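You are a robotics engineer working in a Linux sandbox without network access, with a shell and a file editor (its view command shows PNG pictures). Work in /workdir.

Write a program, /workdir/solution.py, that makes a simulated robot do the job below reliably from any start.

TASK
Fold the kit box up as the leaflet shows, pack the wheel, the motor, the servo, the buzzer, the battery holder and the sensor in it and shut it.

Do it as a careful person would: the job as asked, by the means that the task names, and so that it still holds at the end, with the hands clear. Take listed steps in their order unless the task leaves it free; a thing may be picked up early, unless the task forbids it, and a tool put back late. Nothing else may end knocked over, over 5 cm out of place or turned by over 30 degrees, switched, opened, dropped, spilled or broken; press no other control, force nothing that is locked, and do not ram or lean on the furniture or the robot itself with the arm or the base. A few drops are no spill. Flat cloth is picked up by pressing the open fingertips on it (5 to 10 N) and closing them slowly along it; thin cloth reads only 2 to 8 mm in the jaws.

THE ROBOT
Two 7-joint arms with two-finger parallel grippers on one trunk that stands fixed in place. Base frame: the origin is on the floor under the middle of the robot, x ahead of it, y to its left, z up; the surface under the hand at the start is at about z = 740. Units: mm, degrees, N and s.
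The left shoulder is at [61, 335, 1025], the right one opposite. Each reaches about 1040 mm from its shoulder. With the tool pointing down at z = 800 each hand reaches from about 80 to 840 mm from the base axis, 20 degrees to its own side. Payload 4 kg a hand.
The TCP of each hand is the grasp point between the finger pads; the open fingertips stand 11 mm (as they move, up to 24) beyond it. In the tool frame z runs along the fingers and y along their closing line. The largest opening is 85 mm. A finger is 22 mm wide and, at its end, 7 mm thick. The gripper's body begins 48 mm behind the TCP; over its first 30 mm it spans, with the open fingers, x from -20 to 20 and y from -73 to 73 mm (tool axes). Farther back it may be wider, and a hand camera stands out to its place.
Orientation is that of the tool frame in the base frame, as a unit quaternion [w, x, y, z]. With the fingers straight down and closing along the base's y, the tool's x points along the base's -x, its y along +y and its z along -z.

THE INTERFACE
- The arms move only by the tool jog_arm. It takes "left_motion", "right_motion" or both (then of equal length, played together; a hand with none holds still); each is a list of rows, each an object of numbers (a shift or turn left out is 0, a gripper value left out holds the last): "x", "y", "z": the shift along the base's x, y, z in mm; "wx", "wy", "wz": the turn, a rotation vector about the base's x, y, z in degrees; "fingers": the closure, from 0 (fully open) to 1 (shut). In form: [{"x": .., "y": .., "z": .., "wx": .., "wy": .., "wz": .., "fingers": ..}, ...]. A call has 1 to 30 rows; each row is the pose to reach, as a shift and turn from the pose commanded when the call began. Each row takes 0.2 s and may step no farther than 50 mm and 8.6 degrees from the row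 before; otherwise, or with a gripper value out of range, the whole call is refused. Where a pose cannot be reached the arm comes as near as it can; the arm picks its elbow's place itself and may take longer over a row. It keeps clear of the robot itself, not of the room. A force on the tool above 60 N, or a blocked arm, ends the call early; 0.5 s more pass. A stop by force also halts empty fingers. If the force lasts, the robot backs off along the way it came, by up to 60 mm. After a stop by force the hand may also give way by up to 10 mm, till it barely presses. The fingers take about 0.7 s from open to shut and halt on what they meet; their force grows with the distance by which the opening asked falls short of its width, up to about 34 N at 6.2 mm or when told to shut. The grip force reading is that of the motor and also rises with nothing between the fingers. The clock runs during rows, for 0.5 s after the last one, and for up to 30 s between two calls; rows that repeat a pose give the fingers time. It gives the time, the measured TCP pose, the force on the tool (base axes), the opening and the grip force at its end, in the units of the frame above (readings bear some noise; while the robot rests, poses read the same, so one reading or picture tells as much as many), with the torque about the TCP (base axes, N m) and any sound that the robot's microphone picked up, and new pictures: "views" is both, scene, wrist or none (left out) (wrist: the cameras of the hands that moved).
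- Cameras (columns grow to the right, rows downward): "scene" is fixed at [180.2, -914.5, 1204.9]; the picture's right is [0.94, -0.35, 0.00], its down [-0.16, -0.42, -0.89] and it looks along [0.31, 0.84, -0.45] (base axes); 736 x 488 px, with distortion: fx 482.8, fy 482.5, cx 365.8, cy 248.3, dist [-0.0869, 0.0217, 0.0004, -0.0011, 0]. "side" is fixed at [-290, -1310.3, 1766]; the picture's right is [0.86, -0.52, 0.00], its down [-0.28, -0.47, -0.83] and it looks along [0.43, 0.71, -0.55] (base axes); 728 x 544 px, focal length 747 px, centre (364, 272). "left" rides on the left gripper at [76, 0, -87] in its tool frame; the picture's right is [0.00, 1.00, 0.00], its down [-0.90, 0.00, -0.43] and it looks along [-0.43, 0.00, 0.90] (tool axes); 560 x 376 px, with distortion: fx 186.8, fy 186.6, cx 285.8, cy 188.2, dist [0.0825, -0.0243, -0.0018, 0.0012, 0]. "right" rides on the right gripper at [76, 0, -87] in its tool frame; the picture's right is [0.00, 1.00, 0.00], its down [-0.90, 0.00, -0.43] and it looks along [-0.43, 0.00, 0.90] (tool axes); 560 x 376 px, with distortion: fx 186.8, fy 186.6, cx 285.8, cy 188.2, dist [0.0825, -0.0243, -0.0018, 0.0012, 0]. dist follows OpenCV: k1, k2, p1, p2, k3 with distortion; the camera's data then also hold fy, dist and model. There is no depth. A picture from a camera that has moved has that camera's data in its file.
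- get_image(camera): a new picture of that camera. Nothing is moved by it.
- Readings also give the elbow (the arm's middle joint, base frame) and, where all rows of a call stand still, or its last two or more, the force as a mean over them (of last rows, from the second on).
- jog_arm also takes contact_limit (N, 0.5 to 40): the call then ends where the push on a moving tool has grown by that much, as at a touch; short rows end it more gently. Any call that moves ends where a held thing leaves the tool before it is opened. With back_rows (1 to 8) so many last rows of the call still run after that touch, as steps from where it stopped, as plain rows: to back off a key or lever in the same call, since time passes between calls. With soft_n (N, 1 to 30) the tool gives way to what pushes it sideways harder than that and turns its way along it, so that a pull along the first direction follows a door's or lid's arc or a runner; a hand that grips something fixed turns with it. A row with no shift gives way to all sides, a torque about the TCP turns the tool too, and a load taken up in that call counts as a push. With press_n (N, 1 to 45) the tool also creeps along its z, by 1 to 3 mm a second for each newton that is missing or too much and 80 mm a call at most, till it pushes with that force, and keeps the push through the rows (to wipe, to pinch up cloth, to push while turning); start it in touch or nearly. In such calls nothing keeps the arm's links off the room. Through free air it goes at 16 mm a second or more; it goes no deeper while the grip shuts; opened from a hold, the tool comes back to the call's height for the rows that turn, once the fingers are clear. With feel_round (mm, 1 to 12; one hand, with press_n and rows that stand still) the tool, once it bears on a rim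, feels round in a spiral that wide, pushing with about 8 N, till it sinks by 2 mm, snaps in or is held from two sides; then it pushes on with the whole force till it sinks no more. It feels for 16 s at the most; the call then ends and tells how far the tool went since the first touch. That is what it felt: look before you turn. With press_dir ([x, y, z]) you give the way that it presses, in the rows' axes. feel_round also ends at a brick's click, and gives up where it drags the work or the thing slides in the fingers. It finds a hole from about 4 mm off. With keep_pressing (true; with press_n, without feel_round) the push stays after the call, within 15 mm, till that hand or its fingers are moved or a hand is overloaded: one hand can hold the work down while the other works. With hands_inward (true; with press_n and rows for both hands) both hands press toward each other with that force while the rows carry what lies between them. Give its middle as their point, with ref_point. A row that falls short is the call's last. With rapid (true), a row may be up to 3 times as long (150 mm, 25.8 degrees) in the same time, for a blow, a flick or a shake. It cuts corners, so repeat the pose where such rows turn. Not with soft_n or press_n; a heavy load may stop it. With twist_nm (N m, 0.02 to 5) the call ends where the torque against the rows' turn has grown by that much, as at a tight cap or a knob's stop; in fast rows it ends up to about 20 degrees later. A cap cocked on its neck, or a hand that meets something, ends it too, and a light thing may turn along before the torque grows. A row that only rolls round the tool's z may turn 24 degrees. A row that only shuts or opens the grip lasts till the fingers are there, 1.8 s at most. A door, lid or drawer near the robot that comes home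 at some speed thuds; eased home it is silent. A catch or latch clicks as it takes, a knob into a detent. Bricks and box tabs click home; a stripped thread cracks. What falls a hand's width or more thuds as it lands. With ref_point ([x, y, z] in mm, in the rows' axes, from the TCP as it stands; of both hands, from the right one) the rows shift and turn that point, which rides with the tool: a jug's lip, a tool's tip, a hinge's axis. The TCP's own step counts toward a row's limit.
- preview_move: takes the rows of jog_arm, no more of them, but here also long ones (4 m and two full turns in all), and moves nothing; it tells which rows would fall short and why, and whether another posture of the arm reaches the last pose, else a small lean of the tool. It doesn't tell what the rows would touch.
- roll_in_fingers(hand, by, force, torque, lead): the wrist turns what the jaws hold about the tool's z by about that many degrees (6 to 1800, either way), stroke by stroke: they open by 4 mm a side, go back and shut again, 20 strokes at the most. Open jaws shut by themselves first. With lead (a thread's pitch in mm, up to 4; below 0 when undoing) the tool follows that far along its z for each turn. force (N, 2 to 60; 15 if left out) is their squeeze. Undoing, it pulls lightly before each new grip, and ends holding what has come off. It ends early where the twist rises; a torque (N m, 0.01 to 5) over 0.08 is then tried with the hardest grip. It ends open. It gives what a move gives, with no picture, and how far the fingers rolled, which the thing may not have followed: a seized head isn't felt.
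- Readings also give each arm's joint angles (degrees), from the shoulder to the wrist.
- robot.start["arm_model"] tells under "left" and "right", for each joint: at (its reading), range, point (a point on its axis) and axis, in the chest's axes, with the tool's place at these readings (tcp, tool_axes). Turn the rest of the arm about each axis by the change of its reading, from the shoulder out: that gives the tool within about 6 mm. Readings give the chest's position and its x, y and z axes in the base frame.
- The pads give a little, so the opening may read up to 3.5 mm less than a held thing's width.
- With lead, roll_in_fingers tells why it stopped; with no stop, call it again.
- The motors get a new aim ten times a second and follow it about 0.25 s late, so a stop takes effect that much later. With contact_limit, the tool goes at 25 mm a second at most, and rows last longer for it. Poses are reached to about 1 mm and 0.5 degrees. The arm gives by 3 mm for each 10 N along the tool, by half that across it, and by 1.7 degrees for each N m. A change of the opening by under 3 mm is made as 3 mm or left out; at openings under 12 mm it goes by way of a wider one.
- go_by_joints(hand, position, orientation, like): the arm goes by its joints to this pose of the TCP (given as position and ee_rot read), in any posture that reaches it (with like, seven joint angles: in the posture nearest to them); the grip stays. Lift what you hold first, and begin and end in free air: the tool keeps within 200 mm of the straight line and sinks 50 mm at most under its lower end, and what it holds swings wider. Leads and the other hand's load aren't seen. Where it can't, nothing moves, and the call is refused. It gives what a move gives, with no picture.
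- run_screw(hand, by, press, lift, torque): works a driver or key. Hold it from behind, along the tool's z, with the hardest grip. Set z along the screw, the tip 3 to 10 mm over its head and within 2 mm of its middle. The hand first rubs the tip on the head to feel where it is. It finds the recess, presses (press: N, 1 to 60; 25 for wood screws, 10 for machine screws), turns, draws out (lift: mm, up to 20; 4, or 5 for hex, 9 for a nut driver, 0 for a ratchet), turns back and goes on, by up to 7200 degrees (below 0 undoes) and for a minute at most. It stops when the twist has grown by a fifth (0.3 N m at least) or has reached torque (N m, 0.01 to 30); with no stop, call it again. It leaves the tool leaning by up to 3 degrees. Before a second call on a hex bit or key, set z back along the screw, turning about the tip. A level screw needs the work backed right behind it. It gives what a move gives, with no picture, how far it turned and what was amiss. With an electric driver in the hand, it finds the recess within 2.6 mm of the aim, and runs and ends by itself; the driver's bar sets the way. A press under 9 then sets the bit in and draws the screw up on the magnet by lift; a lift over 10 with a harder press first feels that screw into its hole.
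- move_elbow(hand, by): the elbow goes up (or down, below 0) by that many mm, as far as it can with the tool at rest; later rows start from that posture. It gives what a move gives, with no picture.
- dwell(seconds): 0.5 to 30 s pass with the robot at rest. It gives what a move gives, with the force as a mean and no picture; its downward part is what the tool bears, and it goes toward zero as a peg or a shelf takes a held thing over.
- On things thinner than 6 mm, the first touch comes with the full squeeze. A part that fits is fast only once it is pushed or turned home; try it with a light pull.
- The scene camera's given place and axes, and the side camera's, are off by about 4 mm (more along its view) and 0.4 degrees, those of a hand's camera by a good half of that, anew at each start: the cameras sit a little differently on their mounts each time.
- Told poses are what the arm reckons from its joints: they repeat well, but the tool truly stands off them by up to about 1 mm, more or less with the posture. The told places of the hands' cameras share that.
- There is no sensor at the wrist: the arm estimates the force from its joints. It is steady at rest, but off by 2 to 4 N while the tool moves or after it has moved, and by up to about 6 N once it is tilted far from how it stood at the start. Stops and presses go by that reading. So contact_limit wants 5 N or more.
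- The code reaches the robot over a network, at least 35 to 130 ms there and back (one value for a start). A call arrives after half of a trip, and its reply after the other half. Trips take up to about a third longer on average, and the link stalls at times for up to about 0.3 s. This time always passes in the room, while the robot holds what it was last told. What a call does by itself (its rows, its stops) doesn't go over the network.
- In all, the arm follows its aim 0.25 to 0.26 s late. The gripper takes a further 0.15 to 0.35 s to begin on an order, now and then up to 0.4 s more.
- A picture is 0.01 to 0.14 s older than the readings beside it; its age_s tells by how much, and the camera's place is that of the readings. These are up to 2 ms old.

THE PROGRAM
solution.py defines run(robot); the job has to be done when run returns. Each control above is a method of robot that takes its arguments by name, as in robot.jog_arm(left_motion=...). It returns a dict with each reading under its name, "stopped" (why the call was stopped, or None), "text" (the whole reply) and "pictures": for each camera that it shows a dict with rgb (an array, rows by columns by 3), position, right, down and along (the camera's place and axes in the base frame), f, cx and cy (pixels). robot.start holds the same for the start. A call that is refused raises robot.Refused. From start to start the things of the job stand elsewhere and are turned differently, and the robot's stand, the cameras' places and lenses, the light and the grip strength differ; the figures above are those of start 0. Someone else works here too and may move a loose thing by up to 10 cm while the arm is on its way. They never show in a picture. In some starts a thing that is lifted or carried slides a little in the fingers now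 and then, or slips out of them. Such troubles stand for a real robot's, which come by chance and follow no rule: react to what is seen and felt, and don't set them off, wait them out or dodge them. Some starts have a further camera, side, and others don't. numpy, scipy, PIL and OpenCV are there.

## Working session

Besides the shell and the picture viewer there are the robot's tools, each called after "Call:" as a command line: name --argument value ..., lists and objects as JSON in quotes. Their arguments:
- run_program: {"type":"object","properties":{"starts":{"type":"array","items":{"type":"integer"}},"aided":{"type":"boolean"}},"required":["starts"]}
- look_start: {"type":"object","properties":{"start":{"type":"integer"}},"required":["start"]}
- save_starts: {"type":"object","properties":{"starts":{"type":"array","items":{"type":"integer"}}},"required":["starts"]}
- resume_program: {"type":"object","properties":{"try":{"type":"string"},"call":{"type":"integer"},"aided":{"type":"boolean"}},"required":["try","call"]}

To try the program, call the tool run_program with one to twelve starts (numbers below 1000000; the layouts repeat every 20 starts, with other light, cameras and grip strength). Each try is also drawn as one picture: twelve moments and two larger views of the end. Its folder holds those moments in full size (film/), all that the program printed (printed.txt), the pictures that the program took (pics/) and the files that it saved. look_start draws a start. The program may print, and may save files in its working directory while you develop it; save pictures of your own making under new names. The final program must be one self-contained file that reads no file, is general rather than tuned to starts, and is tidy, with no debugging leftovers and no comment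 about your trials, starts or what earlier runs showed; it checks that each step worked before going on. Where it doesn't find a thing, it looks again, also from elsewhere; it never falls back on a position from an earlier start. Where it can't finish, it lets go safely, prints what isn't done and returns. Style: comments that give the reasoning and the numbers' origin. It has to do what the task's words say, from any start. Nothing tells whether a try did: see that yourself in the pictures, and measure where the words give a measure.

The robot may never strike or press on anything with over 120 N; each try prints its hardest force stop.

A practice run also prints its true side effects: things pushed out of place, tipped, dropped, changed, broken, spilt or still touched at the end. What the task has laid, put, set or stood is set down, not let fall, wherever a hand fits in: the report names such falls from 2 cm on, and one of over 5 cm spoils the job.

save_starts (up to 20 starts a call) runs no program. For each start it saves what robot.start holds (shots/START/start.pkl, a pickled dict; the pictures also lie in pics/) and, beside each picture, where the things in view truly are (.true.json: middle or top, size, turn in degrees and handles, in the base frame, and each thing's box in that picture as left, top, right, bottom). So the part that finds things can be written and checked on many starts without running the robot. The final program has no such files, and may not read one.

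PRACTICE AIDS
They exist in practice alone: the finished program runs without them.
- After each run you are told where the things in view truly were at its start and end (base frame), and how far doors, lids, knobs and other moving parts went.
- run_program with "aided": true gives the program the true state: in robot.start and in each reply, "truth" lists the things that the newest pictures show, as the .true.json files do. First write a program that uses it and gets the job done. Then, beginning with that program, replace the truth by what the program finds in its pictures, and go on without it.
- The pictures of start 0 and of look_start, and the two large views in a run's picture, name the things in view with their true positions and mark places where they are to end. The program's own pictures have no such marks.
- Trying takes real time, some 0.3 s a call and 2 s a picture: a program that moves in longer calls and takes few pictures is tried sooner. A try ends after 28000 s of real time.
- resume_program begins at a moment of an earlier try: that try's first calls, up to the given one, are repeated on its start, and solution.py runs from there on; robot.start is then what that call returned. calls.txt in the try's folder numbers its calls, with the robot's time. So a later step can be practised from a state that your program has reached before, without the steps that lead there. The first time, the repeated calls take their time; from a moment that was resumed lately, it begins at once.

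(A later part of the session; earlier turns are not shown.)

Call:
run_program --starts '[2,3,4,5,6,7,8,9,10,11]' --aided true

```text
start 2: the program ran to its end; ended at 1099 s after 467 calls; force stops 0; side effects: none; picture: runs/069_start2/film.png
truly, at the start (base frame, mm): kit box middle [467.0, -45.0, 741.0], turned 165.0 degrees; wheel middle [394.0, 265.0, 758.0], turned 97.0 degrees; kit box inside top [467.0, -47.0, 743.0], turned 165.0 degrees; motor middle [484.0, 279.0, 760.0], turned -171.0 degrees; servo middle [475.0, 357.0, 759.0], turned -176.0 degrees; buzzer middle [383.0, 349.0, 758.0], turned -178.0 degrees; battery holder middle [580.0, 291.0, 758.0], turned -175.0 degrees; sensor middle [570.0, 370.0, 758.0], turned -170.0 degrees; kit box right side middle [349.0, -12.0, 741.0], turned to 0.0 degrees (shut 90.0, open 0.0); kit box right front ear middle [380.0, 101.0, 741.0], turned to -0.0 degrees (shut 90.0, open 0.0); kit box right back ear middle [318.0, -126.0, 741.0], turned to 0.0 degrees (shut 90.0, open 0.0); kit box front wall middle [499.0, 69.0, 741.0], turned to -0.0 degrees (shut 90.0, open 0.0); kit box back wall middle [436.0, -159.0, 741.0], turned to -0.0 degrees (shut 90.0, open 0.0); kit box wall top middle [507.0, 98.0, 741.0], turned to -0.0 degrees (shut 90.0, open 0.0); kit box inner wall middle [515.0, 126.0, 741.0], turned to -0.0 degrees (shut 90.0, open 0.0); kit box left side middle [586.0, -78.0, 741.0], turned to 0.0 degrees (shut 90.0, open 0.0)
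truly, at the end (base frame, mm): kit box middle [458.0, -196.0, 741.0], turned -180.0 degrees; wheel middle [402.0, -229.0, 752.0], turned -38.0 degrees; kit box inside top [458.0, -198.0, 743.0], turned -180.0 degrees; motor middle [460.0, -168.0, 754.0], turned 91.0 degrees; servo middle [510.0, -231.0, 753.0], turned -180.0 degrees; buzzer middle [415.0, -160.0, 752.0], turned 91.0 degrees; battery holder middle [459.0, -236.0, 752.0], turned 90.0 degrees; sensor middle [505.0, -162.0, 752.0], turned 90.0 degrees; kit box right lid wing middle [366.0, -200.0, 773.0], turned to 91.7 degrees (shut 90.0, open 0.0); kit box right side middle [361.0, -197.0, 768.0], turned to 89.4 degrees (shut 90.0, open 0.0); kit box lid middle [458.0, -203.0, 793.0], turned to 93.0 degrees (shut 90.0, open 0.0); kit box right back ear middle [390.0, -285.0, 768.0], turned to 89.5 degrees (shut 90.0, open 0.0); kit box right front ear middle [390.0, -108.0, 768.0], turned to 89.6 degrees (shut 90.0, open 0.0); kit box wall top middle [457.0, -108.0, 794.0], turned to 92.2 degrees (shut 90.0, open 0.0); kit box back wall middle [458.0, -289.0, 768.0], turned to 87.7 degrees (shut 90.0, open 0.0); kit box lid flap middle [457.0, -116.0, 770.0], turned to 86.8 degrees (shut 90.0, open 0.0)
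truly, parts that move: kit box right side turns from 90 (shut) to 0 (open) degrees: 0 at the start, 0 to 145 on the way, 89.4 at the end; kit box right front ear turns from 90 (shut) to 0 (open) degrees: -0 at the start, -24 to 148.3 on the way, 89.6 at the end; kit box right back ear turns from 90 (shut) to 0 (open) degrees: 0 at the start, -24 to 147.8 on the way, 89.5 at the end; kit box front wall turns from 90 (shut) to 0 (open) degrees: -0 at the start, -0 to 90.6 on the way, 89.5 at the end; kit box back wall turns from 90 (shut) to 0 (open) degrees: -0 at the start, -0 to 90.5 on the way, 87.7 at the end; kit box wall top turns from 90 (shut) to 0 (open) degrees: -0 at the start, -0.2 to 98.6 on the way, 92.2 at the end; kit box inner wall turns from 90 (shut) to 0 (open) degrees: -0 at the start, -0.8 to 109.2 on the way, 87 at the end; kit box left side turns from 90 (shut) to 0 (open) degrees: 0 at the start, 0 to 148.4 on the way, 89.5 at the end

start 3: the program ran to its end; ended at 1091 s after 468 calls; force stops 0; side effects: none; picture: runs/069_start3/film.png
truly, at the start (base frame, mm): kit box middle [512.0, -100.0, 741.0], turned -167.0 degrees; wheel middle [406.0, 249.0, 758.0], turned 89.0 degrees; kit box inside top [512.0, -102.0, 743.0], turned -167.0 degrees; motor middle [497.0, 249.0, 760.0], turned -179.0 degrees; servo middle [499.0, 328.0, 759.0], turned 176.0 degrees; buzzer middle [407.0, 333.0, 758.0], turned 174.0 degrees; battery holder middle [594.0, 248.0, 758.0], turned 177.0 degrees; sensor middle [595.0, 328.0, 758.0], turned -178.0 degrees; kit box left side middle [632.0, -73.0, 741.0], turned to 0.0 degrees (shut 90.0, open 0.0); kit box front wall middle [486.0, 15.0, 741.0], turned to -0.0 degrees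 (shut 90.0, open 0.0); kit box back wall middle [538.0, -215.0, 741.0], turned to -0.0 degrees (shut 90.0, open 0.0); kit box wall top middle [479.0, 45.0, 741.0], turned to -0.0 degrees (shut 90.0, open 0.0); kit box left front ear middle [606.0, 42.0, 741.0], turned to -0.0 degrees (shut 90.0, open 0.0); kit box right side middle [392.0, -127.0, 741.0], turned to 0.0 degrees (shut 90.0, open 0.0); kit box left back ear middle [658.0, -188.0, 741.0], turned to 0.0 degrees (shut 90.0, open 0.0); goods board middle [506.0, 289.0, 744.0], turned 89.0 degrees
truly, at the end (base frame, mm): kit box middle [458.0, -194.0, 741.0], turned 180.0 degrees; wheel middle [402.0, -218.0, 752.0], turned 0.0 degrees; kit box inside top [458.0, -195.0, 743.0], turned 180.0 degrees; motor middle [462.0, -157.0, 754.0], turned 90.0 degrees; servo middle [511.0, -221.0, 753.0], turned -180.0 degrees; buzzer middle [417.0, -148.0, 752.0], turned 91.0 degrees; battery holder middle [458.0, -236.0, 752.0], turned 89.0 degrees; sensor middle [505.0, -150.0, 752.0], turned 90.0 degrees; kit box right lid wing middle [367.0, -197.0, 773.0], turned to 92.9 degrees (shut 90.0, open 0.0); kit box right side middle [361.0, -193.0, 768.0], turned to 89.8 degrees (shut 90.0, open 0.0); kit box lid middle [458.0, -201.0, 794.0], turned to 92.9 degrees (shut 90.0, open 0.0); kit box right back ear middle [390.0, -282.0, 768.0], turned to 89.5 degrees (shut 90.0, open 0.0); kit box back wall middle [458.0, -286.0, 768.0], turned to 87.7 degrees (shut 90.0, open 0.0); kit box right front ear middle [391.0, -105.0, 768.0], turned to 89.6 degrees (shut 90.0, open 0.0); kit box wall top middle [458.0, -105.0, 794.0], turned to 93.6 degrees (shut 90.0, open 0.0); kit box lid flap middle [458.0, -113.0,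 771.0], turned to 86.9 degrees (shut 90.0, open 0.0)
truly, parts that move: kit box left side turns from 90 (shut) to 0 (open) degrees: 0 at the start, 0 to 149.7 on the way, 89.9 at the end; kit box front wall turns from 90 (shut) to 0 (open) degrees: -0 at the start, -0 to 90.6 on the way, 89.5 at the end; kit box back wall turns from 90 (shut) to 0 (open) degrees: -0 at the start, -0 to 90.5 on the way, 87.7 at the end; kit box wall top turns from 90 (shut) to 0 (open) degrees: -0 at the start, -0.2 to 98.8 on the way, 93.6 at the end; kit box left front ear turns from 90 (shut) to 0 (open) degrees: -0 at the start, -39.4 to 148.4 on the way, 89.6 at the end; kit box right side turns from 90 (shut) to 0 (open) degrees: 0 at the start, 0 to 147 on the way, 89.8 at the end; kit box left back ear turns from 90 (shut) to 0 (open) degrees: 0 at the start, -39.3 to 147.6 on the way, 89.5 at the end; kit box right back ear turns from 90 (shut) to 0 (open) degrees: 0 at the start, -27.9 to 147.9 on the way, 89.5 at the end

start 4: the program ran to its end; ended at 1148 s after 499 calls; force stops 0; side effects: none; picture: runs/069_start4/film.png
truly, at the start (base frame, mm): kit box middle [517.0, -138.0, 741.0], turned 178.0 degrees; wheel middle [622.0, 239.0, 758.0], turned -112.0 degrees; kit box inside top [517.0, -140.0, 743.0], turned 178.0 degrees; motor middle [536.0, 271.0, 760.0], turned -20.0 degrees; servo middle [507.0, 198.0, 759.0], turned -25.0 degrees; buzzer middle [591.0, 161.0, 758.0], turned -27.0 degrees; battery holder middle [446.0, 307.0, 758.0], turned -24.0 degrees; sensor middle [417.0, 232.0, 758.0], turned -19.0 degrees; goods board middle [513.0, 237.0, 744.0], turned -112.0 degrees; kit box right side middle [394.0, -134.0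, 741.0], turned to 0.0 degrees (shut 90.0, open 0.0); kit box right front ear middle [398.0, -17.0, 741.0], turned to -0.0 degrees (shut 90.0, open 0.0); kit box front wall middle [521.0, -20.0, 741.0], turned to -0.0 degrees (shut 90.0, open 0.0); kit box wall top middle [522.0, 10.0, 741.0], turned to -0.0 degrees (shut 90.0, open 0.0); kit box inner wall middle [523.0, 40.0, 741.0], turned to -0.0 degrees (shut 90.0, open 0.0); kit box right back ear middle [391.0, -252.0, 741.0], turned to 0.0 degrees (shut 90.0, open 0.0); kit box back wall middle [514.0, -256.0, 741.0], turned to -0.0 degrees (shut 90.0, open 0.0)
truly, at the end (base frame, mm): kit box middle [459.0, -199.0, 741.0], turned -179.0 degrees; wheel middle [406.0, -226.0, 752.0], turned 144.0 degrees; kit box inside top [459.0, -201.0, 743.0], turned -179.0 degrees; motor middle [462.0, -163.0, 753.0], turned 91.0 degrees; servo middle [513.0, -225.0, 753.0], turned 0.0 degrees; buzzer middle [417.0, -153.0, 752.0], turned -91.0 degrees; battery holder middle [461.0, -238.0, 752.0], turned -90.0 degrees; sensor middle [506.0, -155.0, 752.0], turned -89.0 degrees; kit box right lid wing middle [368.0, -205.0, 773.0], turned to 91.6 degrees (shut 90.0, open 0.0); kit box right side middle [362.0, -201.0, 768.0], turned to 89.8 degrees (shut 90.0, open 0.0); kit box lid middle [459.0, -206.0, 793.0], turned to 93.1 degrees (shut 90.0, open 0.0); kit box right back ear middle [393.0, -289.0, 768.0], turned to 89.5 degrees (shut 90.0, open 0.0); kit box right front ear middle [390.0, -112.0, 768.0], turned to 89.6 degrees (shut 90.0, open 0.0); kit box wall top middle [457.0, -111.0, 794.0], turned to 94.5 degrees (shut 90.0, open 0.0); kit box back wall middle [461.0, -292.0, 768.0], turned to 87.7 degrees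 (shut 90.0, open 0.0); kit box lid flap middle [458.0, -119.0, 770.0], turned to 86.7 degrees (shut 90.0, open 0.0)
truly, parts that move: kit box right side turns from 90 (shut) to 0 (open) degrees: 0 at the start, 0 to 147 on the way, 89.8 at the end; kit box right front ear turns from 90 (shut) to 0 (open) degrees: -0 at the start, -28 to 147.6 on the way, 89.6 at the end; kit box front wall turns from 90 (shut) to 0 (open) degrees: -0 at the start, -0 to 90.6 on the way, 89.5 at the end; kit box wall top turns from 90 (shut) to 0 (open) degrees: -0 at the start, -0 to 98.3 on the way, 94.5 at the end; kit box inner wall turns from 90 (shut) to 0 (open) degrees: -0 at the start, -1.1 to 109.1 on the way, 84.7 at the end; kit box right back ear turns from 90 (shut) to 0 (open) degrees: 0 at the start, -28 to 147.9 on the way, 89.5 at the end; kit box back wall turns from 90 (shut) to 0 (open) degrees: -0 at the start, -0 to 90.5 on the way, 87.7 at the end; kit box left side turns from 90 (shut) to 0 (open) degrees: 0 at the start, 0 to 150.5 on the way, 89.7 at the end

start 5: the program ran to its end; ended at 1146 s after 502 calls; force stops 0; side effects: none; picture: runs/069_start5/film.png
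truly, at the start (base frame, mm): kit box middle [447.0, -119.0, 741.0], turned 173.0 degrees; wheel middle [591.0, 248.0, 758.0], turned -94.0 degrees; kit box inside top [447.0, -121.0, 743.0], turned 173.0 degrees; motor middle [500.0, 252.0, 760.0], turned -2.0 degrees; servo middle [494.0, 173.0, 759.0], turned -7.0 degrees; buzzer middle [585.0, 164.0, 758.0], turned -9.0 degrees; battery holder middle [403.0, 259.0, 758.0], turned -6.0 degrees; sensor middle [398.0, 179.0, 758.0], turned -1.0 degrees; goods board middle [488.0, 213.0, 744.0], turned -94.0 degrees; kit box front wall middle [461.0, -1.0, 741.0], turned to -0.0 degrees (shut 90.0, open 0.0); kit box wall top middle [464.0, 28.0, 741.0], turned to -0.0 degrees (shut 90.0, open 0.0); kit box inner wall middle [467.0, 57.0, 741.0], turned to -0.0 degrees (shut 90.0, open 0.0); kit box left side middle [569.0, -133.0, 741.0], turned to 0.0 degrees (shut 90.0, open 0.0); kit box right side middle [325.0, -105.0, 741.0], turned to 0.0 degrees (shut 90.0, open 0.0); kit box left front ear middle [583.0, -16.0, 741.0], turned to -0.0 degrees (shut 90.0, open 0.0); kit box right front ear middle [338.0, 12.0, 741.0], turned to -0.0 degrees (shut 90.0, open 0.0)
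truly, at the end (base frame, mm): kit box middle [458.0, -199.0, 741.0], turned 180.0 degrees; wheel middle [404.0, -231.0, 752.0], turned -110.0 degrees; kit box inside top [458.0, -200.0, 743.0], turned 180.0 degrees; motor middle [462.0, -173.0, 754.0], turned -90.0 degrees; servo middle [511.0, -234.0, 753.0], turned -1.0 degrees; buzzer middle [417.0, -160.0, 752.0], turned -92.0 degrees; battery holder middle [458.0, -245.0, 752.0], turned -91.0 degrees; sensor middle [505.0, -165.0, 752.0], turned -91.0 degrees; kit box right lid wing middle [366.0, -202.0, 773.0], turned to 90.5 degrees (shut 90.0, open 0.0); kit box right side middle [361.0, -198.0, 768.0], turned to 89.6 degrees (shut 90.0, open 0.0); kit box lid middle [458.0, -206.0, 794.0], turned to 92.8 degrees (shut 90.0, open 0.0); kit box right back ear middle [390.0, -287.0, 768.0], turned to 89.5 degrees (shut 90.0, open 0.0); kit box right front ear middle [391.0, -110.0, 768.0], turned to 89.6 degrees (shut 90.0, open 0.0); kit box wall top middle [459.0, -110.0, 794.0], turned to 92.9 degrees (shut 90.0, open 0.0); kit box back wall middle [457.0, -291.0, 768.0], turned to 87.6 degrees (shut 90.0, open 0.0); kit box lid flap middle [458.0, -118.0, 771.0], turned to 86.9 degrees (shut 90.0, open 0.0)
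truly, parts that move: kit box front wall turns from 90 (shut) to 0 (open) degrees: -0 at the start, -0 to 90.6 on the way, 89.5 at the end; kit box wall top turns from 90 (shut) to 0 (open) degrees: -0 at the start, -0.1 to 98.4 on the way, 92.9 at the end; kit box inner wall turns from 90 (shut) to 0 (open) degrees: -0 at the start, -0.7 to 109.2 on the way, 86.4 at the end; kit box left side turns from 90 (shut) to 0 (open) degrees: 0 at the start, 0 to 150.4 on the way, 89.7 at the end; kit box right side turns from 90 (shut) to 0 (open) degrees: 0 at the start, 0 to 146.9 on the way, 89.6 at the end; kit box left front ear turns from 90 (shut) to 0 (open) degrees: -0 at the start, -42.1 to 148.1 on the way, 89.6 at the end; kit box right front ear turns from 90 (shut) to 0 (open) degrees: -0 at the start, -27.9 to 148.1 on the way, 89.6 at the end; kit box back wall turns from 90 (shut) to 0 (open) degrees: -0 at the start, -0.3 to 90.5 on the way, 87.6 at the end

start 6: the program ran to its end; ended at 1283 s after 553 calls; force stops 0; side effects: none; picture: runs/069_start6/film.png
truly, at the start (base frame, mm): kit box middle [454.0, -112.0, 741.0], turned -158.0 degrees; wheel middle [541.0, 137.0, 758.0], turned 157.0 degrees; kit box inside top [454.0, -113.0, 743.0], turned -158.0 degrees; motor middle [575.0, 222.0, 760.0], turned -111.0 degrees; servo middle [503.0, 254.0, 759.0], turned -116.0 degrees; buzzer middle [464.0, 171.0, 758.0], turned -118.0 degrees; battery holder middle [614.0, 311.0, 758.0], turned -115.0 degrees; sensor middle [540.0, 342.0, 758.0], turned -110.0 degrees; kit box front wall middle [410.0, -2.0, 741.0], turned to -0.0 degrees (shut 90.0, open 0.0); kit box wall top middle [398.0, 26.0, 741.0], turned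 to -0.0 degrees (shut 90.0, open 0.0); kit box inner wall middle [387.0, 53.0, 741.0], turned to -0.0 degrees (shut 90.0, open 0.0); kit box right front ear middle [296.0, -48.0, 741.0], turned to -0.0 degrees (shut 90.0, open 0.0); kit box right side middle [339.0, -157.0, 741.0], turned to 0.0 degrees (shut 90.0, open 0.0); kit box left front ear middle [524.0, 43.0, 741.0], turned to -0.0 degrees (shut 90.0, open 0.0); kit box left side middle [568.0, -66.0, 741.0], turned to 0.0 degrees (shut 90.0, open 0.0); goods board middle [542.0, 246.0, 744.0], turned 157.0 degrees
truly, at the end (base frame, mm): kit box middle [464.0, -98.0, 741.0], turned -180.0 degrees; wheel middle [410.0, -123.0, 752.0], turned 37.0 degrees; kit box inside top [464.0, -99.0, 743.0], turned -180.0 degrees; motor middle [467.0, -63.0, 754.0], turned -90.0 degrees; servo middle [517.0, -126.0, 753.0], turned -180.0 degrees; buzzer middle [422.0, -54.0, 752.0], turned -90.0 degrees; battery holder middle [464.0, -141.0, 752.0], turned -90.0 degrees; sensor middle [512.0, -58.0, 752.0], turned -90.0 degrees; kit box lid flap middle [464.0, -257.0, 959.0], turned to 68.5 degrees (shut 90.0, open 0.0); kit box right lid wing middle [373.0, -232.0, 871.0], turned to 92.5 degrees (shut 90.0, open 0.0); kit box lid middle [464.0, -251.0, 862.0], turned to 28.9 degrees (shut 90.0, open 0.0); kit box right back ear middle [396.0, -188.0, 768.0], turned to 86.1 degrees (shut 90.0, open 0.0); kit box left lid wing middle [568.0, -235.0, 870.0], turned to 55.9 degrees (shut 90.0, open 0.0); kit box back wall middle [464.0, -208.0, 760.0], turned to 45.0 degrees (shut 90.0, open 0.0); kit box right side middle [367.0, -98.0, 768.0], turned to 89.3 degrees (shut 90.0, open 0.0); kit box left back ear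 middle [531.0, -188.0, 768.0], turned to 86.1 degrees (shut 90.0, open 0.0)
truly, parts that move: kit box front wall turns from 90 (shut) to 0 (open) degrees: -0 at the start, -0 to 90.5 on the way, 89.5 at the end; kit box wall top turns from 90 (shut) to 0 (open) degrees: -0 at the start, -0 to 98.3 on the way, 90.9 at the end; kit box inner wall turns from 90 (shut) to 0 (open) degrees: -0 at the start, -0.2 to 108.3 on the way, 88.4 at the end; kit box right front ear turns from 90 (shut) to 0 (open) degrees: -0 at the start, -32.1 to 146.8 on the way, 89.6 at the end; kit box right side turns from 90 (shut) to 0 (open) degrees: 0 at the start, 0 to 147.9 on the way, 89.3 at the end; kit box left front ear turns from 90 (shut) to 0 (open) degrees: -0 at the start, -47.9 to 148.8 on the way, 89.6 at the end; kit box left side turns from 90 (shut) to 0 (open) degrees: 0 at the start, 0 to 152 on the way, 89.3 at the end; kit box back wall turns from 90 (shut) to 0 (open) degrees: -0 at the start, -0.5 to 90.6 on the way, 45 at the end

start 7: the program ran to its end; ended at 1224 s after 513 calls; force stops 0; side effects: none; picture: runs/069_start7/film.png
truly, at the start (base frame, mm): kit box middle [488.0, -133.0, 741.0], turned -162.0 degrees; wheel middle [500.0, 175.0, 758.0], turned 168.0 degrees; kit box inside top [489.0, -134.0, 743.0], turned -162.0 degrees; motor middle [517.0, 265.0, 760.0], turned -100.0 degrees; servo middle [439.0, 282.0, 759.0], turned -105.0 degrees; buzzer middle [417.0, 193.0, 758.0], turned -107.0 degrees; battery holder middle [537.0, 360.0, 758.0], turned -104.0 degrees; sensor middle [458.0, 376.0, 758.0], turned -99.0 degrees; kit box wall top middle [442.0, 8.0, 741.0], turned to -0.0 degrees (shut 90.0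, open 0.0); kit box inner wall middle [432.0, 36.0, 741.0], turned to -0.0 degrees (shut 90.0, open 0.0); kit box right front ear middle [335.0, -60.0, 741.0], turned to -0.0 degrees (shut 90.0, open 0.0); kit box front wall middle [451.0, -20.0, 741.0], turned to -0.0 degrees (shut 90.0, open 0.0); goods board middle [479.0, 282.0, 744.0], turned 168.0 degrees; kit box right side middle [372.0, -171.0, 741.0], turned to 0.0 degrees (shut 90.0, open 0.0); kit box left front ear middle [568.0, 18.0, 741.0], turned to -0.0 degrees (shut 90.0, open 0.0); kit box left side middle [605.0, -94.0, 741.0], turned to 0.0 degrees (shut 90.0, open 0.0)
truly, at the end (base frame, mm): kit box middle [458.0, -92.0, 741.0], turned 177.0 degrees; wheel middle [401.0, -116.0, 752.0], turned -148.0 degrees; kit box inside top [458.0, -94.0, 743.0], turned 177.0 degrees; motor middle [463.0, -59.0, 754.0], turned -93.0 degrees; servo middle [509.0, -125.0, 753.0], turned 176.0 degrees; buzzer middle [417.0, -46.0, 752.0], turned -93.0 degrees; battery holder middle [456.0, -134.0, 752.0], turned -93.0 degrees; sensor middle [507.0, -55.0, 752.0], turned -93.0 degrees; kit box lid flap middle [449.0, -256.0, 964.0], turned to 49.9 degrees (shut 90.0, open 0.0); kit box right lid wing middle [359.0, -221.0, 871.0], turned to 91.4 degrees (shut 90.0, open 0.0); kit box lid middle [450.0, -245.0, 862.0], turned to 29.0 degrees (shut 90.0, open 0.0); kit box left lid wing middle [547.0, -231.0, 871.0], turned to 78.0 degrees (shut 90.0, open 0.0); kit box right back ear middle [386.0, -178.0, 768.0], turned to 86.2 degrees (shut 90.0, open 0.0); kit box back wall middle [452.0, -202.0, 760.0], turned to 44.9 degrees (shut 90.0, open 0.0); kit box right side middle [361.0, -87.0, 768.0], turned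 to 89.4 degrees (shut 90.0, open 0.0); kit box left back ear middle [521.0, -185.0, 768.0], turned to 86.2 degrees (shut 90.0, open 0.0)
truly, parts that move: kit box wall top turns from 90 (shut) to 0 (open) degrees: -0 at the start, -0 to 98.3 on the way, 91.9 at the end; kit box inner wall turns from 90 (shut) to 0 (open) degrees: -0 at the start, -0.5 to 108.6 on the way, 87.4 at the end; kit box right front ear turns from 90 (shut) to 0 (open) degrees: -0 at the start, -34.9 to 147.6 on the way, 89.6 at the end; kit box front wall turns from 90 (shut) to 0 (open) degrees: -0 at the start, -0 to 90.6 on the way, 89.5 at the end; kit box right side turns from 90 (shut) to 0 (open) degrees: 0 at the start, 0 to 148.6 on the way, 89.4 at the end; kit box left front ear turns from 90 (shut) to 0 (open) degrees: -0 at the start, -29.7 to 147.9 on the way, 89.6 at the end; kit box left side turns from 90 (shut) to 0 (open) degrees: 0 at the start, 0 to 147.4 on the way, 89.4 at the end; kit box back wall turns from 90 (shut) to 0 (open) degrees: -0 at the start, -0.5 to 90.5 on the way, 44.9 at the end

start 8: the program ran to its end; ended at 1071 s after 463 calls; force stops 0; side effects: none; picture: runs/069_start8/film.png
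truly, at the start (base frame, mm): kit box middle [527.0, -113.0, 741.0], turned -175.0 degrees; wheel middle [414.0, 268.0, 758.0], turned 69.0 degrees; kit box inside top [528.0, -115.0, 743.0], turned -175.0 degrees; motor middle [500.0, 237.0, 760.0], turned 161.0 degrees; servo middle [528.0, 311.0, 759.0], turned 156.0 degrees; buzzer middle [443.0, 346.0, 758.0], turned 154.0 degrees; battery holder middle [590.0, 204.0, 758.0], turned 157.0 degrees; sensor middle [618.0, 278.0, 758.0], turned 162.0 degrees; kit box right side middle [405.0, -123.0, 741.0], turned to 0.0 degrees (shut 90.0, open 0.0); kit box right front ear middle [395.0, -6.0, 741.0], turned to -0.0 degrees (shut 90.0, open 0.0); goods board middle [522.0, 272.0, 744.0], turned 69.0 degrees; kit box front wall middle [518.0, 5.0, 741.0], turned to -0.0 degrees (shut 90.0, open 0.0); kit box right back ear middle [414.0, -240.0, 741.0], turned to 0.0 degrees (shut 90.0, open 0.0); kit box wall top middle [515.0, 35.0, 741.0], turned to -0.0 degrees (shut 90.0, open 0.0); kit box back wall middle [537.0, -231.0, 741.0], turned to -0.0 degrees (shut 90.0, open 0.0); kit box inner wall middle [513.0, 64.0, 741.0], turned to -0.0 degrees (shut 90.0, open 0.0)
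truly, at the end (base frame, mm): kit box middle [457.0, -197.0, 741.0], turned -180.0 degrees; wheel middle [401.0, -221.0, 752.0], turned -28.0 degrees; kit box inside top [457.0, -198.0, 743.0], turned -180.0 degrees; motor middle [465.0, -184.0, 760.0], turned -89.0 degrees; servo middle [510.0, -222.0, 753.0], turned -179.0 degrees; buzzer middle [414.0, -151.0, 752.0], turned 90.0 degrees; battery holder middle [460.0, -240.0, 752.0], turned 90.0 degrees; sensor middle [503.0, -148.0, 752.0], turned 90.0 degrees; kit box right lid wing middle [366.0, -201.0, 773.0], turned to 91.6 degrees (shut 90.0, open 0.0); kit box right side middle [360.0, -197.0, 768.0], turned to 89.3 degrees (shut 90.0, open 0.0); kit box lid middle [457.0, -204.0, 794.0], turned to 92.7 degrees (shut 90.0, open 0.0); kit box right back ear middle [390.0, -285.0, 768.0], turned to 89.5 degrees (shut 90.0, open 0.0); kit box right front ear middle [390.0, -108.0, 768.0], turned to 89.6 degrees (shut 90.0, open 0.0); kit box wall top middle [457.0, -108.0, 795.0], turned to 88.0 degrees (shut 90.0, open 0.0); kit box back wall middle [457.0, -289.0, 768.0], turned to 87.6 degrees (shut 90.0, open 0.0); kit box lid flap middle [457.0, -116.0, 771.0], turned to 87.1 degrees (shut 90.0, open 0.0)
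truly, parts that move: kit box right side turns from 90 (shut) to 0 (open) degrees: 0 at the start, 0 to 147.7 on the way, 89.3 at the end; kit box right front ear turns from 90 (shut) to 0 (open) degrees: -0 at the start, -31.4 to 147.6 on the way, 89.6 at the end; kit box front wall turns from 90 (shut) to 0 (open) degrees: -0 at the start, -0 to 90.5 on the way, 89.5 at the end; kit box right back ear turns from 90 (shut) to 0 (open) degrees: 0 at the start, -31.3 to 147.3 on the way, 89.5 at the end; kit box wall top turns from 90 (shut) to 0 (open) degrees: -0 at the start, -0 to 98.5 on the way, 88 at the end; kit box back wall turns from 90 (shut) to 0 (open) degrees: -0 at the start, -0.6 to 90.5 on the way, 87.6 at the end; kit box inner wall turns from 90 (shut) to 0 (open) degrees: -0 at the start, -0 to 108.8 on the way, 91.2 at the end; kit box left back ear turns from 90 (shut) to 0 (open) degrees: 0 at the start, -37.6 to 147.8 on the way, 89.6 at the end

start 9: the program ran to its end; ended at 1110 s after 481 calls; force stops 0; side effects: none; picture: runs/069_start9/film.png
truly, at the start (base frame, mm): kit box middle [462.0, -133.0, 741.0], turned 175.0 degrees; wheel middle [343.0, 239.0, 758.0], turned 80.0 degrees; kit box inside top [462.0, -135.0, 743.0], turned 175.0 degrees; motor middle [433.0, 225.0, 760.0], turned 172.0 degrees; servo middle [448.0, 303.0, 759.0], turned 167.0 degrees; buzzer middle [358.0, 322.0, 758.0], turned 165.0 degrees; battery holder middle [528.0, 207.0, 758.0], turned 168.0 degrees; sensor middle [543.0, 286.0, 758.0], turned 173.0 degrees; box leaflet middle [750.0, -75.0, 873.0], turned -96.0 degrees; kit box left side middle [585.0, -144.0, 741.0], turned to 0.0 degrees (shut 90.0, open 0.0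); kit box left front ear middle [595.0, -27.0, 741.0], turned to -0.0 degrees (shut 90.0, open 0.0); kit box front wall middle [472.0, -15.0, 741.0], turned to -0.0 degrees (shut 90.0, open 0.0); kit box wall top middle [475.0, 14.0, 741.0], turned to -0.0 degrees (shut 90.0, open 0.0); kit box inner wall middle [478.0, 44.0, 741.0], turned to -0.0 degrees (shut 90.0, open 0.0); kit box left back ear middle [574.0, -261.0, 741.0], turned to 0.0 degrees (shut 90.0, open 0.0); kit box back wall middle [452.0, -251.0, 741.0], turned to -0.0 degrees (shut 90.0, open 0.0)
truly, at the end (base frame, mm): kit box middle [457.0, -200.0, 741.0], turned 180.0 degrees; wheel middle [403.0, -223.0, 752.0], turned 34.0 degrees; kit box inside top [457.0, -202.0, 743.0], turned 180.0 degrees; motor middle [460.0, -163.0, 754.0], turned 90.0 degrees; servo middle [510.0, -228.0, 753.0], turned -180.0 degrees; buzzer middle [415.0, -154.0, 752.0], turned 89.0 degrees; battery holder middle [457.0, -238.0, 752.0], turned 90.0 degrees; sensor middle [503.0, -158.0, 752.0], turned 90.0 degrees; kit box right lid wing middle [365.0, -203.0, 773.0], turned to 90.6 degrees (shut 90.0, open 0.0); kit box right side middle [360.0, -199.0, 768.0], turned to 89.8 degrees (shut 90.0, open 0.0); kit box lid middle [457.0, -207.0, 794.0], turned to 93.0 degrees (shut 90.0, open 0.0); kit box right back ear middle [389.0, -288.0, 768.0], turned to 89.5 degrees (shut 90.0, open 0.0); kit box wall top middle [457.0, -111.0, 794.0], turned to 94.6 degrees (shut 90.0, open 0.0); kit box back wall middle [456.0, -293.0, 768.0], turned to 87.6 degrees (shut 90.0, open 0.0); kit box lid flap middle [457.0, -120.0, 770.0], turned to 86.8 degrees (shut 90.0, open 0.0); kit box inner wall middle [457.0, -115.0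, 768.0], turned to 84.6 degrees (shut 90.0, open 0.0)
truly, parts that move: kit box left side turns from 90 (shut) to 0 (open) degrees: 0 at the start, 0 to 153.8 on the way, 89.8 at the end; kit box left front ear turns from 90 (shut) to 0 (open) degrees: -0 at the start, -54.6 to 147.7 on the way, 89.6 at the end; kit box front wall turns from 90 (shut) to 0 (open) degrees: -0 at the start, -0 to 90.5 on the way, 89.5 at the end; kit box wall top turns from 90 (shut) to 0 (open) degrees: -0 at the start, -0 to 98.2 on the way, 94.6 at the end; kit box inner wall turns from 90 (shut) to 0 (open) degrees: -0 at the start, -0.7 to 109.2 on the way, 84.6 at the end; kit box left back ear turns from 90 (shut) to 0 (open) degrees: 0 at the start, -54.6 to 147.8 on the way, 89.5 at the end; kit box back wall turns from 90 (shut) to 0 (open) degrees: -0 at the start, -0.2 to 90.5 on the way, 87.6 at the end; kit box right back ear turns from 90 (shut) to 0 (open) degrees: 0 at the start, -27.9 to 147.9 on the way, 89.5 at the end

start 10: the program ran to its end; ended at 1103 s after 475 calls; force stops 0; side effects: none; picture: runs/069_start10/film.png
truly, at the start (base frame, mm): kit box middle [521.0, -98.0, 741.0], turned 179.0 degrees; wheel middle [602.0, 301.0, 758.0], turned -77.0 degrees; kit box inside top [521.0, -100.0, 743.0], turned 179.0 degrees; motor middle [513.0, 278.0, 760.0], turned 15.0 degrees; servo middle [531.0, 201.0, 759.0], turned 10.0 degrees; buzzer middle [621.0, 219.0, 758.0], turned 8.0 degrees; battery holder middle [419.0, 256.0, 758.0], turned 11.0 degrees; sensor middle [438.0, 178.0, 758.0], turned 16.0 degrees; kit box right side middle [398.0, -95.0, 741.0], turned to 0.0 degrees (shut 90.0, open 0.0); kit box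 right front ear middle [401.0, 22.0, 741.0], turned to -0.0 degrees (shut 90.0, open 0.0); kit box right back ear middle [395.0, -213.0, 741.0], turned to 0.0 degrees (shut 90.0, open 0.0); kit box front wall middle [524.0, 20.0, 741.0], turned to -0.0 degrees (shut 90.0, open 0.0); kit box wall top middle [525.0, 50.0, 741.0], turned to -0.0 degrees (shut 90.0, open 0.0); goods board middle [514.0, 237.0, 744.0], turned -77.0 degrees; kit box inner wall middle [526.0, 79.0, 741.0], turned to -0.0 degrees (shut 90.0, open 0.0); kit box back wall middle [518.0, -216.0, 741.0], turned to -0.0 degrees (shut 90.0, open 0.0)
truly, at the end (base frame, mm): kit box middle [455.0, -200.0, 741.0], turned 177.0 degrees; wheel middle [398.0, -221.0, 752.0], turned 175.0 degrees; kit box inside top [455.0, -202.0, 743.0], turned 177.0 degrees; motor middle [461.0, -166.0, 754.0], turned -93.0 degrees; servo middle [506.0, -229.0, 753.0], turned -3.0 degrees; buzzer middle [415.0, -151.0, 752.0], turned -93.0 degrees; battery holder middle [450.0, -240.0, 752.0], turned -93.0 degrees; sensor middle [504.0, -160.0, 752.0], turned -94.0 degrees; kit box right lid wing middle [363.0, -198.0, 773.0], turned to 90.0 degrees (shut 90.0, open 0.0); kit box right side middle [359.0, -194.0, 768.0], turned to 89.4 degrees (shut 90.0, open 0.0); kit box lid middle [455.0, -207.0, 793.0], turned to 93.0 degrees (shut 90.0, open 0.0); kit box right back ear middle [383.0, -284.0, 768.0], turned to 89.5 degrees (shut 90.0, open 0.0); kit box right front ear middle [393.0, -108.0, 768.0], turned to 89.6 degrees (shut 90.0, open 0.0); kit box wall top middle [461.0, -111.0, 794.0], turned to 90.8 degrees (shut 90.0, open 0.0); kit box back wall middle [450.0, -292.0, 768.0], turned to 87.6 degrees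 (shut 90.0, open 0.0); kit box lid flap middle [460.0, -120.0, 770.0], turned to 86.8 degrees (shut 90.0, open 0.0)
truly, parts that move: kit box right side turns from 90 (shut) to 0 (open) degrees: 0 at the start, 0 to 146.9 on the way, 89.4 at the end; kit box right front ear turns from 90 (shut) to 0 (open) degrees: -0 at the start, -27.9 to 147.9 on the way, 89.6 at the end; kit box right back ear turns from 90 (shut) to 0 (open) degrees: 0 at the start, -27.9 to 148.3 on the way, 89.5 at the end; kit box front wall turns from 90 (shut) to 0 (open) degrees: -0 at the start, -0 to 90.5 on the way, 89.5 at the end; kit box wall top turns from 90 (shut) to 0 (open) degrees: -0 at the start, -0 to 98.6 on the way, 90.8 at the end; kit box inner wall turns from 90 (shut) to 0 (open) degrees: -0 at the start, -0 to 109.1 on the way, 88.4 at the end; kit box back wall turns from 90 (shut) to 0 (open) degrees: -0 at the start, -0.9 to 90.5 on the way, 87.6 at the end; kit box left back ear turns from 90 (shut) to 0 (open) degrees: 0 at the start, -38.1 to 147.6 on the way, 89.5 at the end

start 11: the program ran to its end; ended at 585 s after 259 calls; force stops 0; side effects: none; picture: runs/069_start11/film.png
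truly, at the start (base frame, mm): kit box middle [477.0, -133.0, 741.0], turned 159.0 degrees; wheel middle [500.0, 188.0, 758.0], turned 130.0 degrees; kit box inside top [476.0, -135.0, 743.0], turned 159.0 degrees; motor middle [570.0, 248.0, 760.0], turned -138.0 degrees; servo middle [519.0, 309.0, 759.0], turned -143.0 degrees; buzzer middle [447.0, 253.0, 758.0], turned -145.0 degrees; battery holder middle [644.0, 310.0, 758.0], turned -142.0 degrees; sensor middle [593.0, 371.0, 758.0], turned -137.0 degrees; goods board middle [551.0, 284.0, 744.0], turned 130.0 degrees; kit box right side middle [362.0, -90.0, 741.0], turned to 0.0 degrees (shut 90.0, open 0.0); kit box right front ear middle [404.0, 20.0, 741.0], turned to -0.0 degrees (shut 90.0, open 0.0); kit box front wall middle [519.0, -23.0, 741.0], turned to -0.0 degrees (shut 90.0, open 0.0); kit box wall top middle [530.0, 5.0, 741.0], turned to -0.0 degrees (shut 90.0, open 0.0); kit box right back ear middle [320.0, -199.0, 741.0], turned to 0.0 degrees (shut 90.0, open 0.0); kit box inner wall middle [540.0, 32.0, 741.0], turned to -0.0 degrees (shut 90.0, open 0.0); kit box back wall middle [435.0, -244.0, 741.0], turned to -0.0 degrees (shut 90.0, open 0.0)
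truly, at the end (base frame, mm): kit box middle [490.0, 51.0, 741.0], turned 172.0 degrees; wheel middle [502.0, 206.0, 758.0], turned 128.0 degrees; kit box inside top [490.0, 50.0, 743.0], turned 172.0 degrees; motor middle [573.0, 264.0, 760.0], turned -140.0 degrees; servo middle [524.0, 326.0, 759.0], turned -145.0 degrees; buzzer middle [450.0, 271.0, 758.0], turned -147.0 degrees; battery holder middle [648.0, 324.0, 758.0], turned -144.0 degrees; sensor middle [599.0, 386.0, 758.0], turned -139.0 degrees; kit box wall top middle [503.0, 139.0, 794.0], turned to 94.4 degrees (shut 90.0, open 0.0); kit box right back ear middle [410.0, -28.0, 768.0], turned to 85.7 degrees (shut 90.0, open 0.0); kit box right side middle [394.0, 65.0, 768.0], turned to 89.7 degrees (shut 90.0, open 0.0); kit box left back ear middle [543.0, -48.0, 768.0], turned to 85.7 degrees (shut 90.0, open 0.0); kit box left side middle [585.0, 37.0, 768.0], turned to 89.8 degrees (shut 90.0, open 0.0); kit box inner wall middle [502.0, 135.0, 768.0], turned to 84.8 degrees (shut 90.0, open 0.0); kit box back wall middle [473.0, -65.0, 748.0], turned to 14.3 degrees (shut 90.0, open 0.0); kit box front wall middle [503.0, 142.0, 768.0], turned to 89.5 degrees (shut 90.0, open 0.0)
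truly, parts that move: kit box right side turns from 90 (shut) to 0 (open) degrees: 0 at the start, 0 to 146.9 on the way, 89.7 at the end; kit box right front ear turns from 90 (shut) to 0 (open) degrees: -0 at the start, -27.9 to 148 on the way, 89.8 at the end; kit box front wall turns from 90 (shut) to 0 (open) degrees: -0 at the start, -0 to 90.5 on the way, 89.5 at the end; kit box wall top turns from 90 (shut) to 0 (open) degrees: -0 at the start, -0.6 to 97.9 on the way, 94.4 at the end; kit box right back ear turns from 90 (shut) to 0 (open) degrees: 0 at the start, -27.9 to 148 on the way, 85.7 at the end; kit box inner wall turns from 90 (shut) to 0 (open) degrees: -0 at the start, -1.1 to 109.5 on the way, 84.8 at the end; kit box back wall turns from 90 (shut) to 0 (open) degrees: -0 at the start, -2.6 to 39.9 on the way, 14.3 at the end; kit box left back ear turns from 90 (shut) to 0 (open) degrees: 0 at the start, -48.2 to 148 on the way, 85.7 at the end
```

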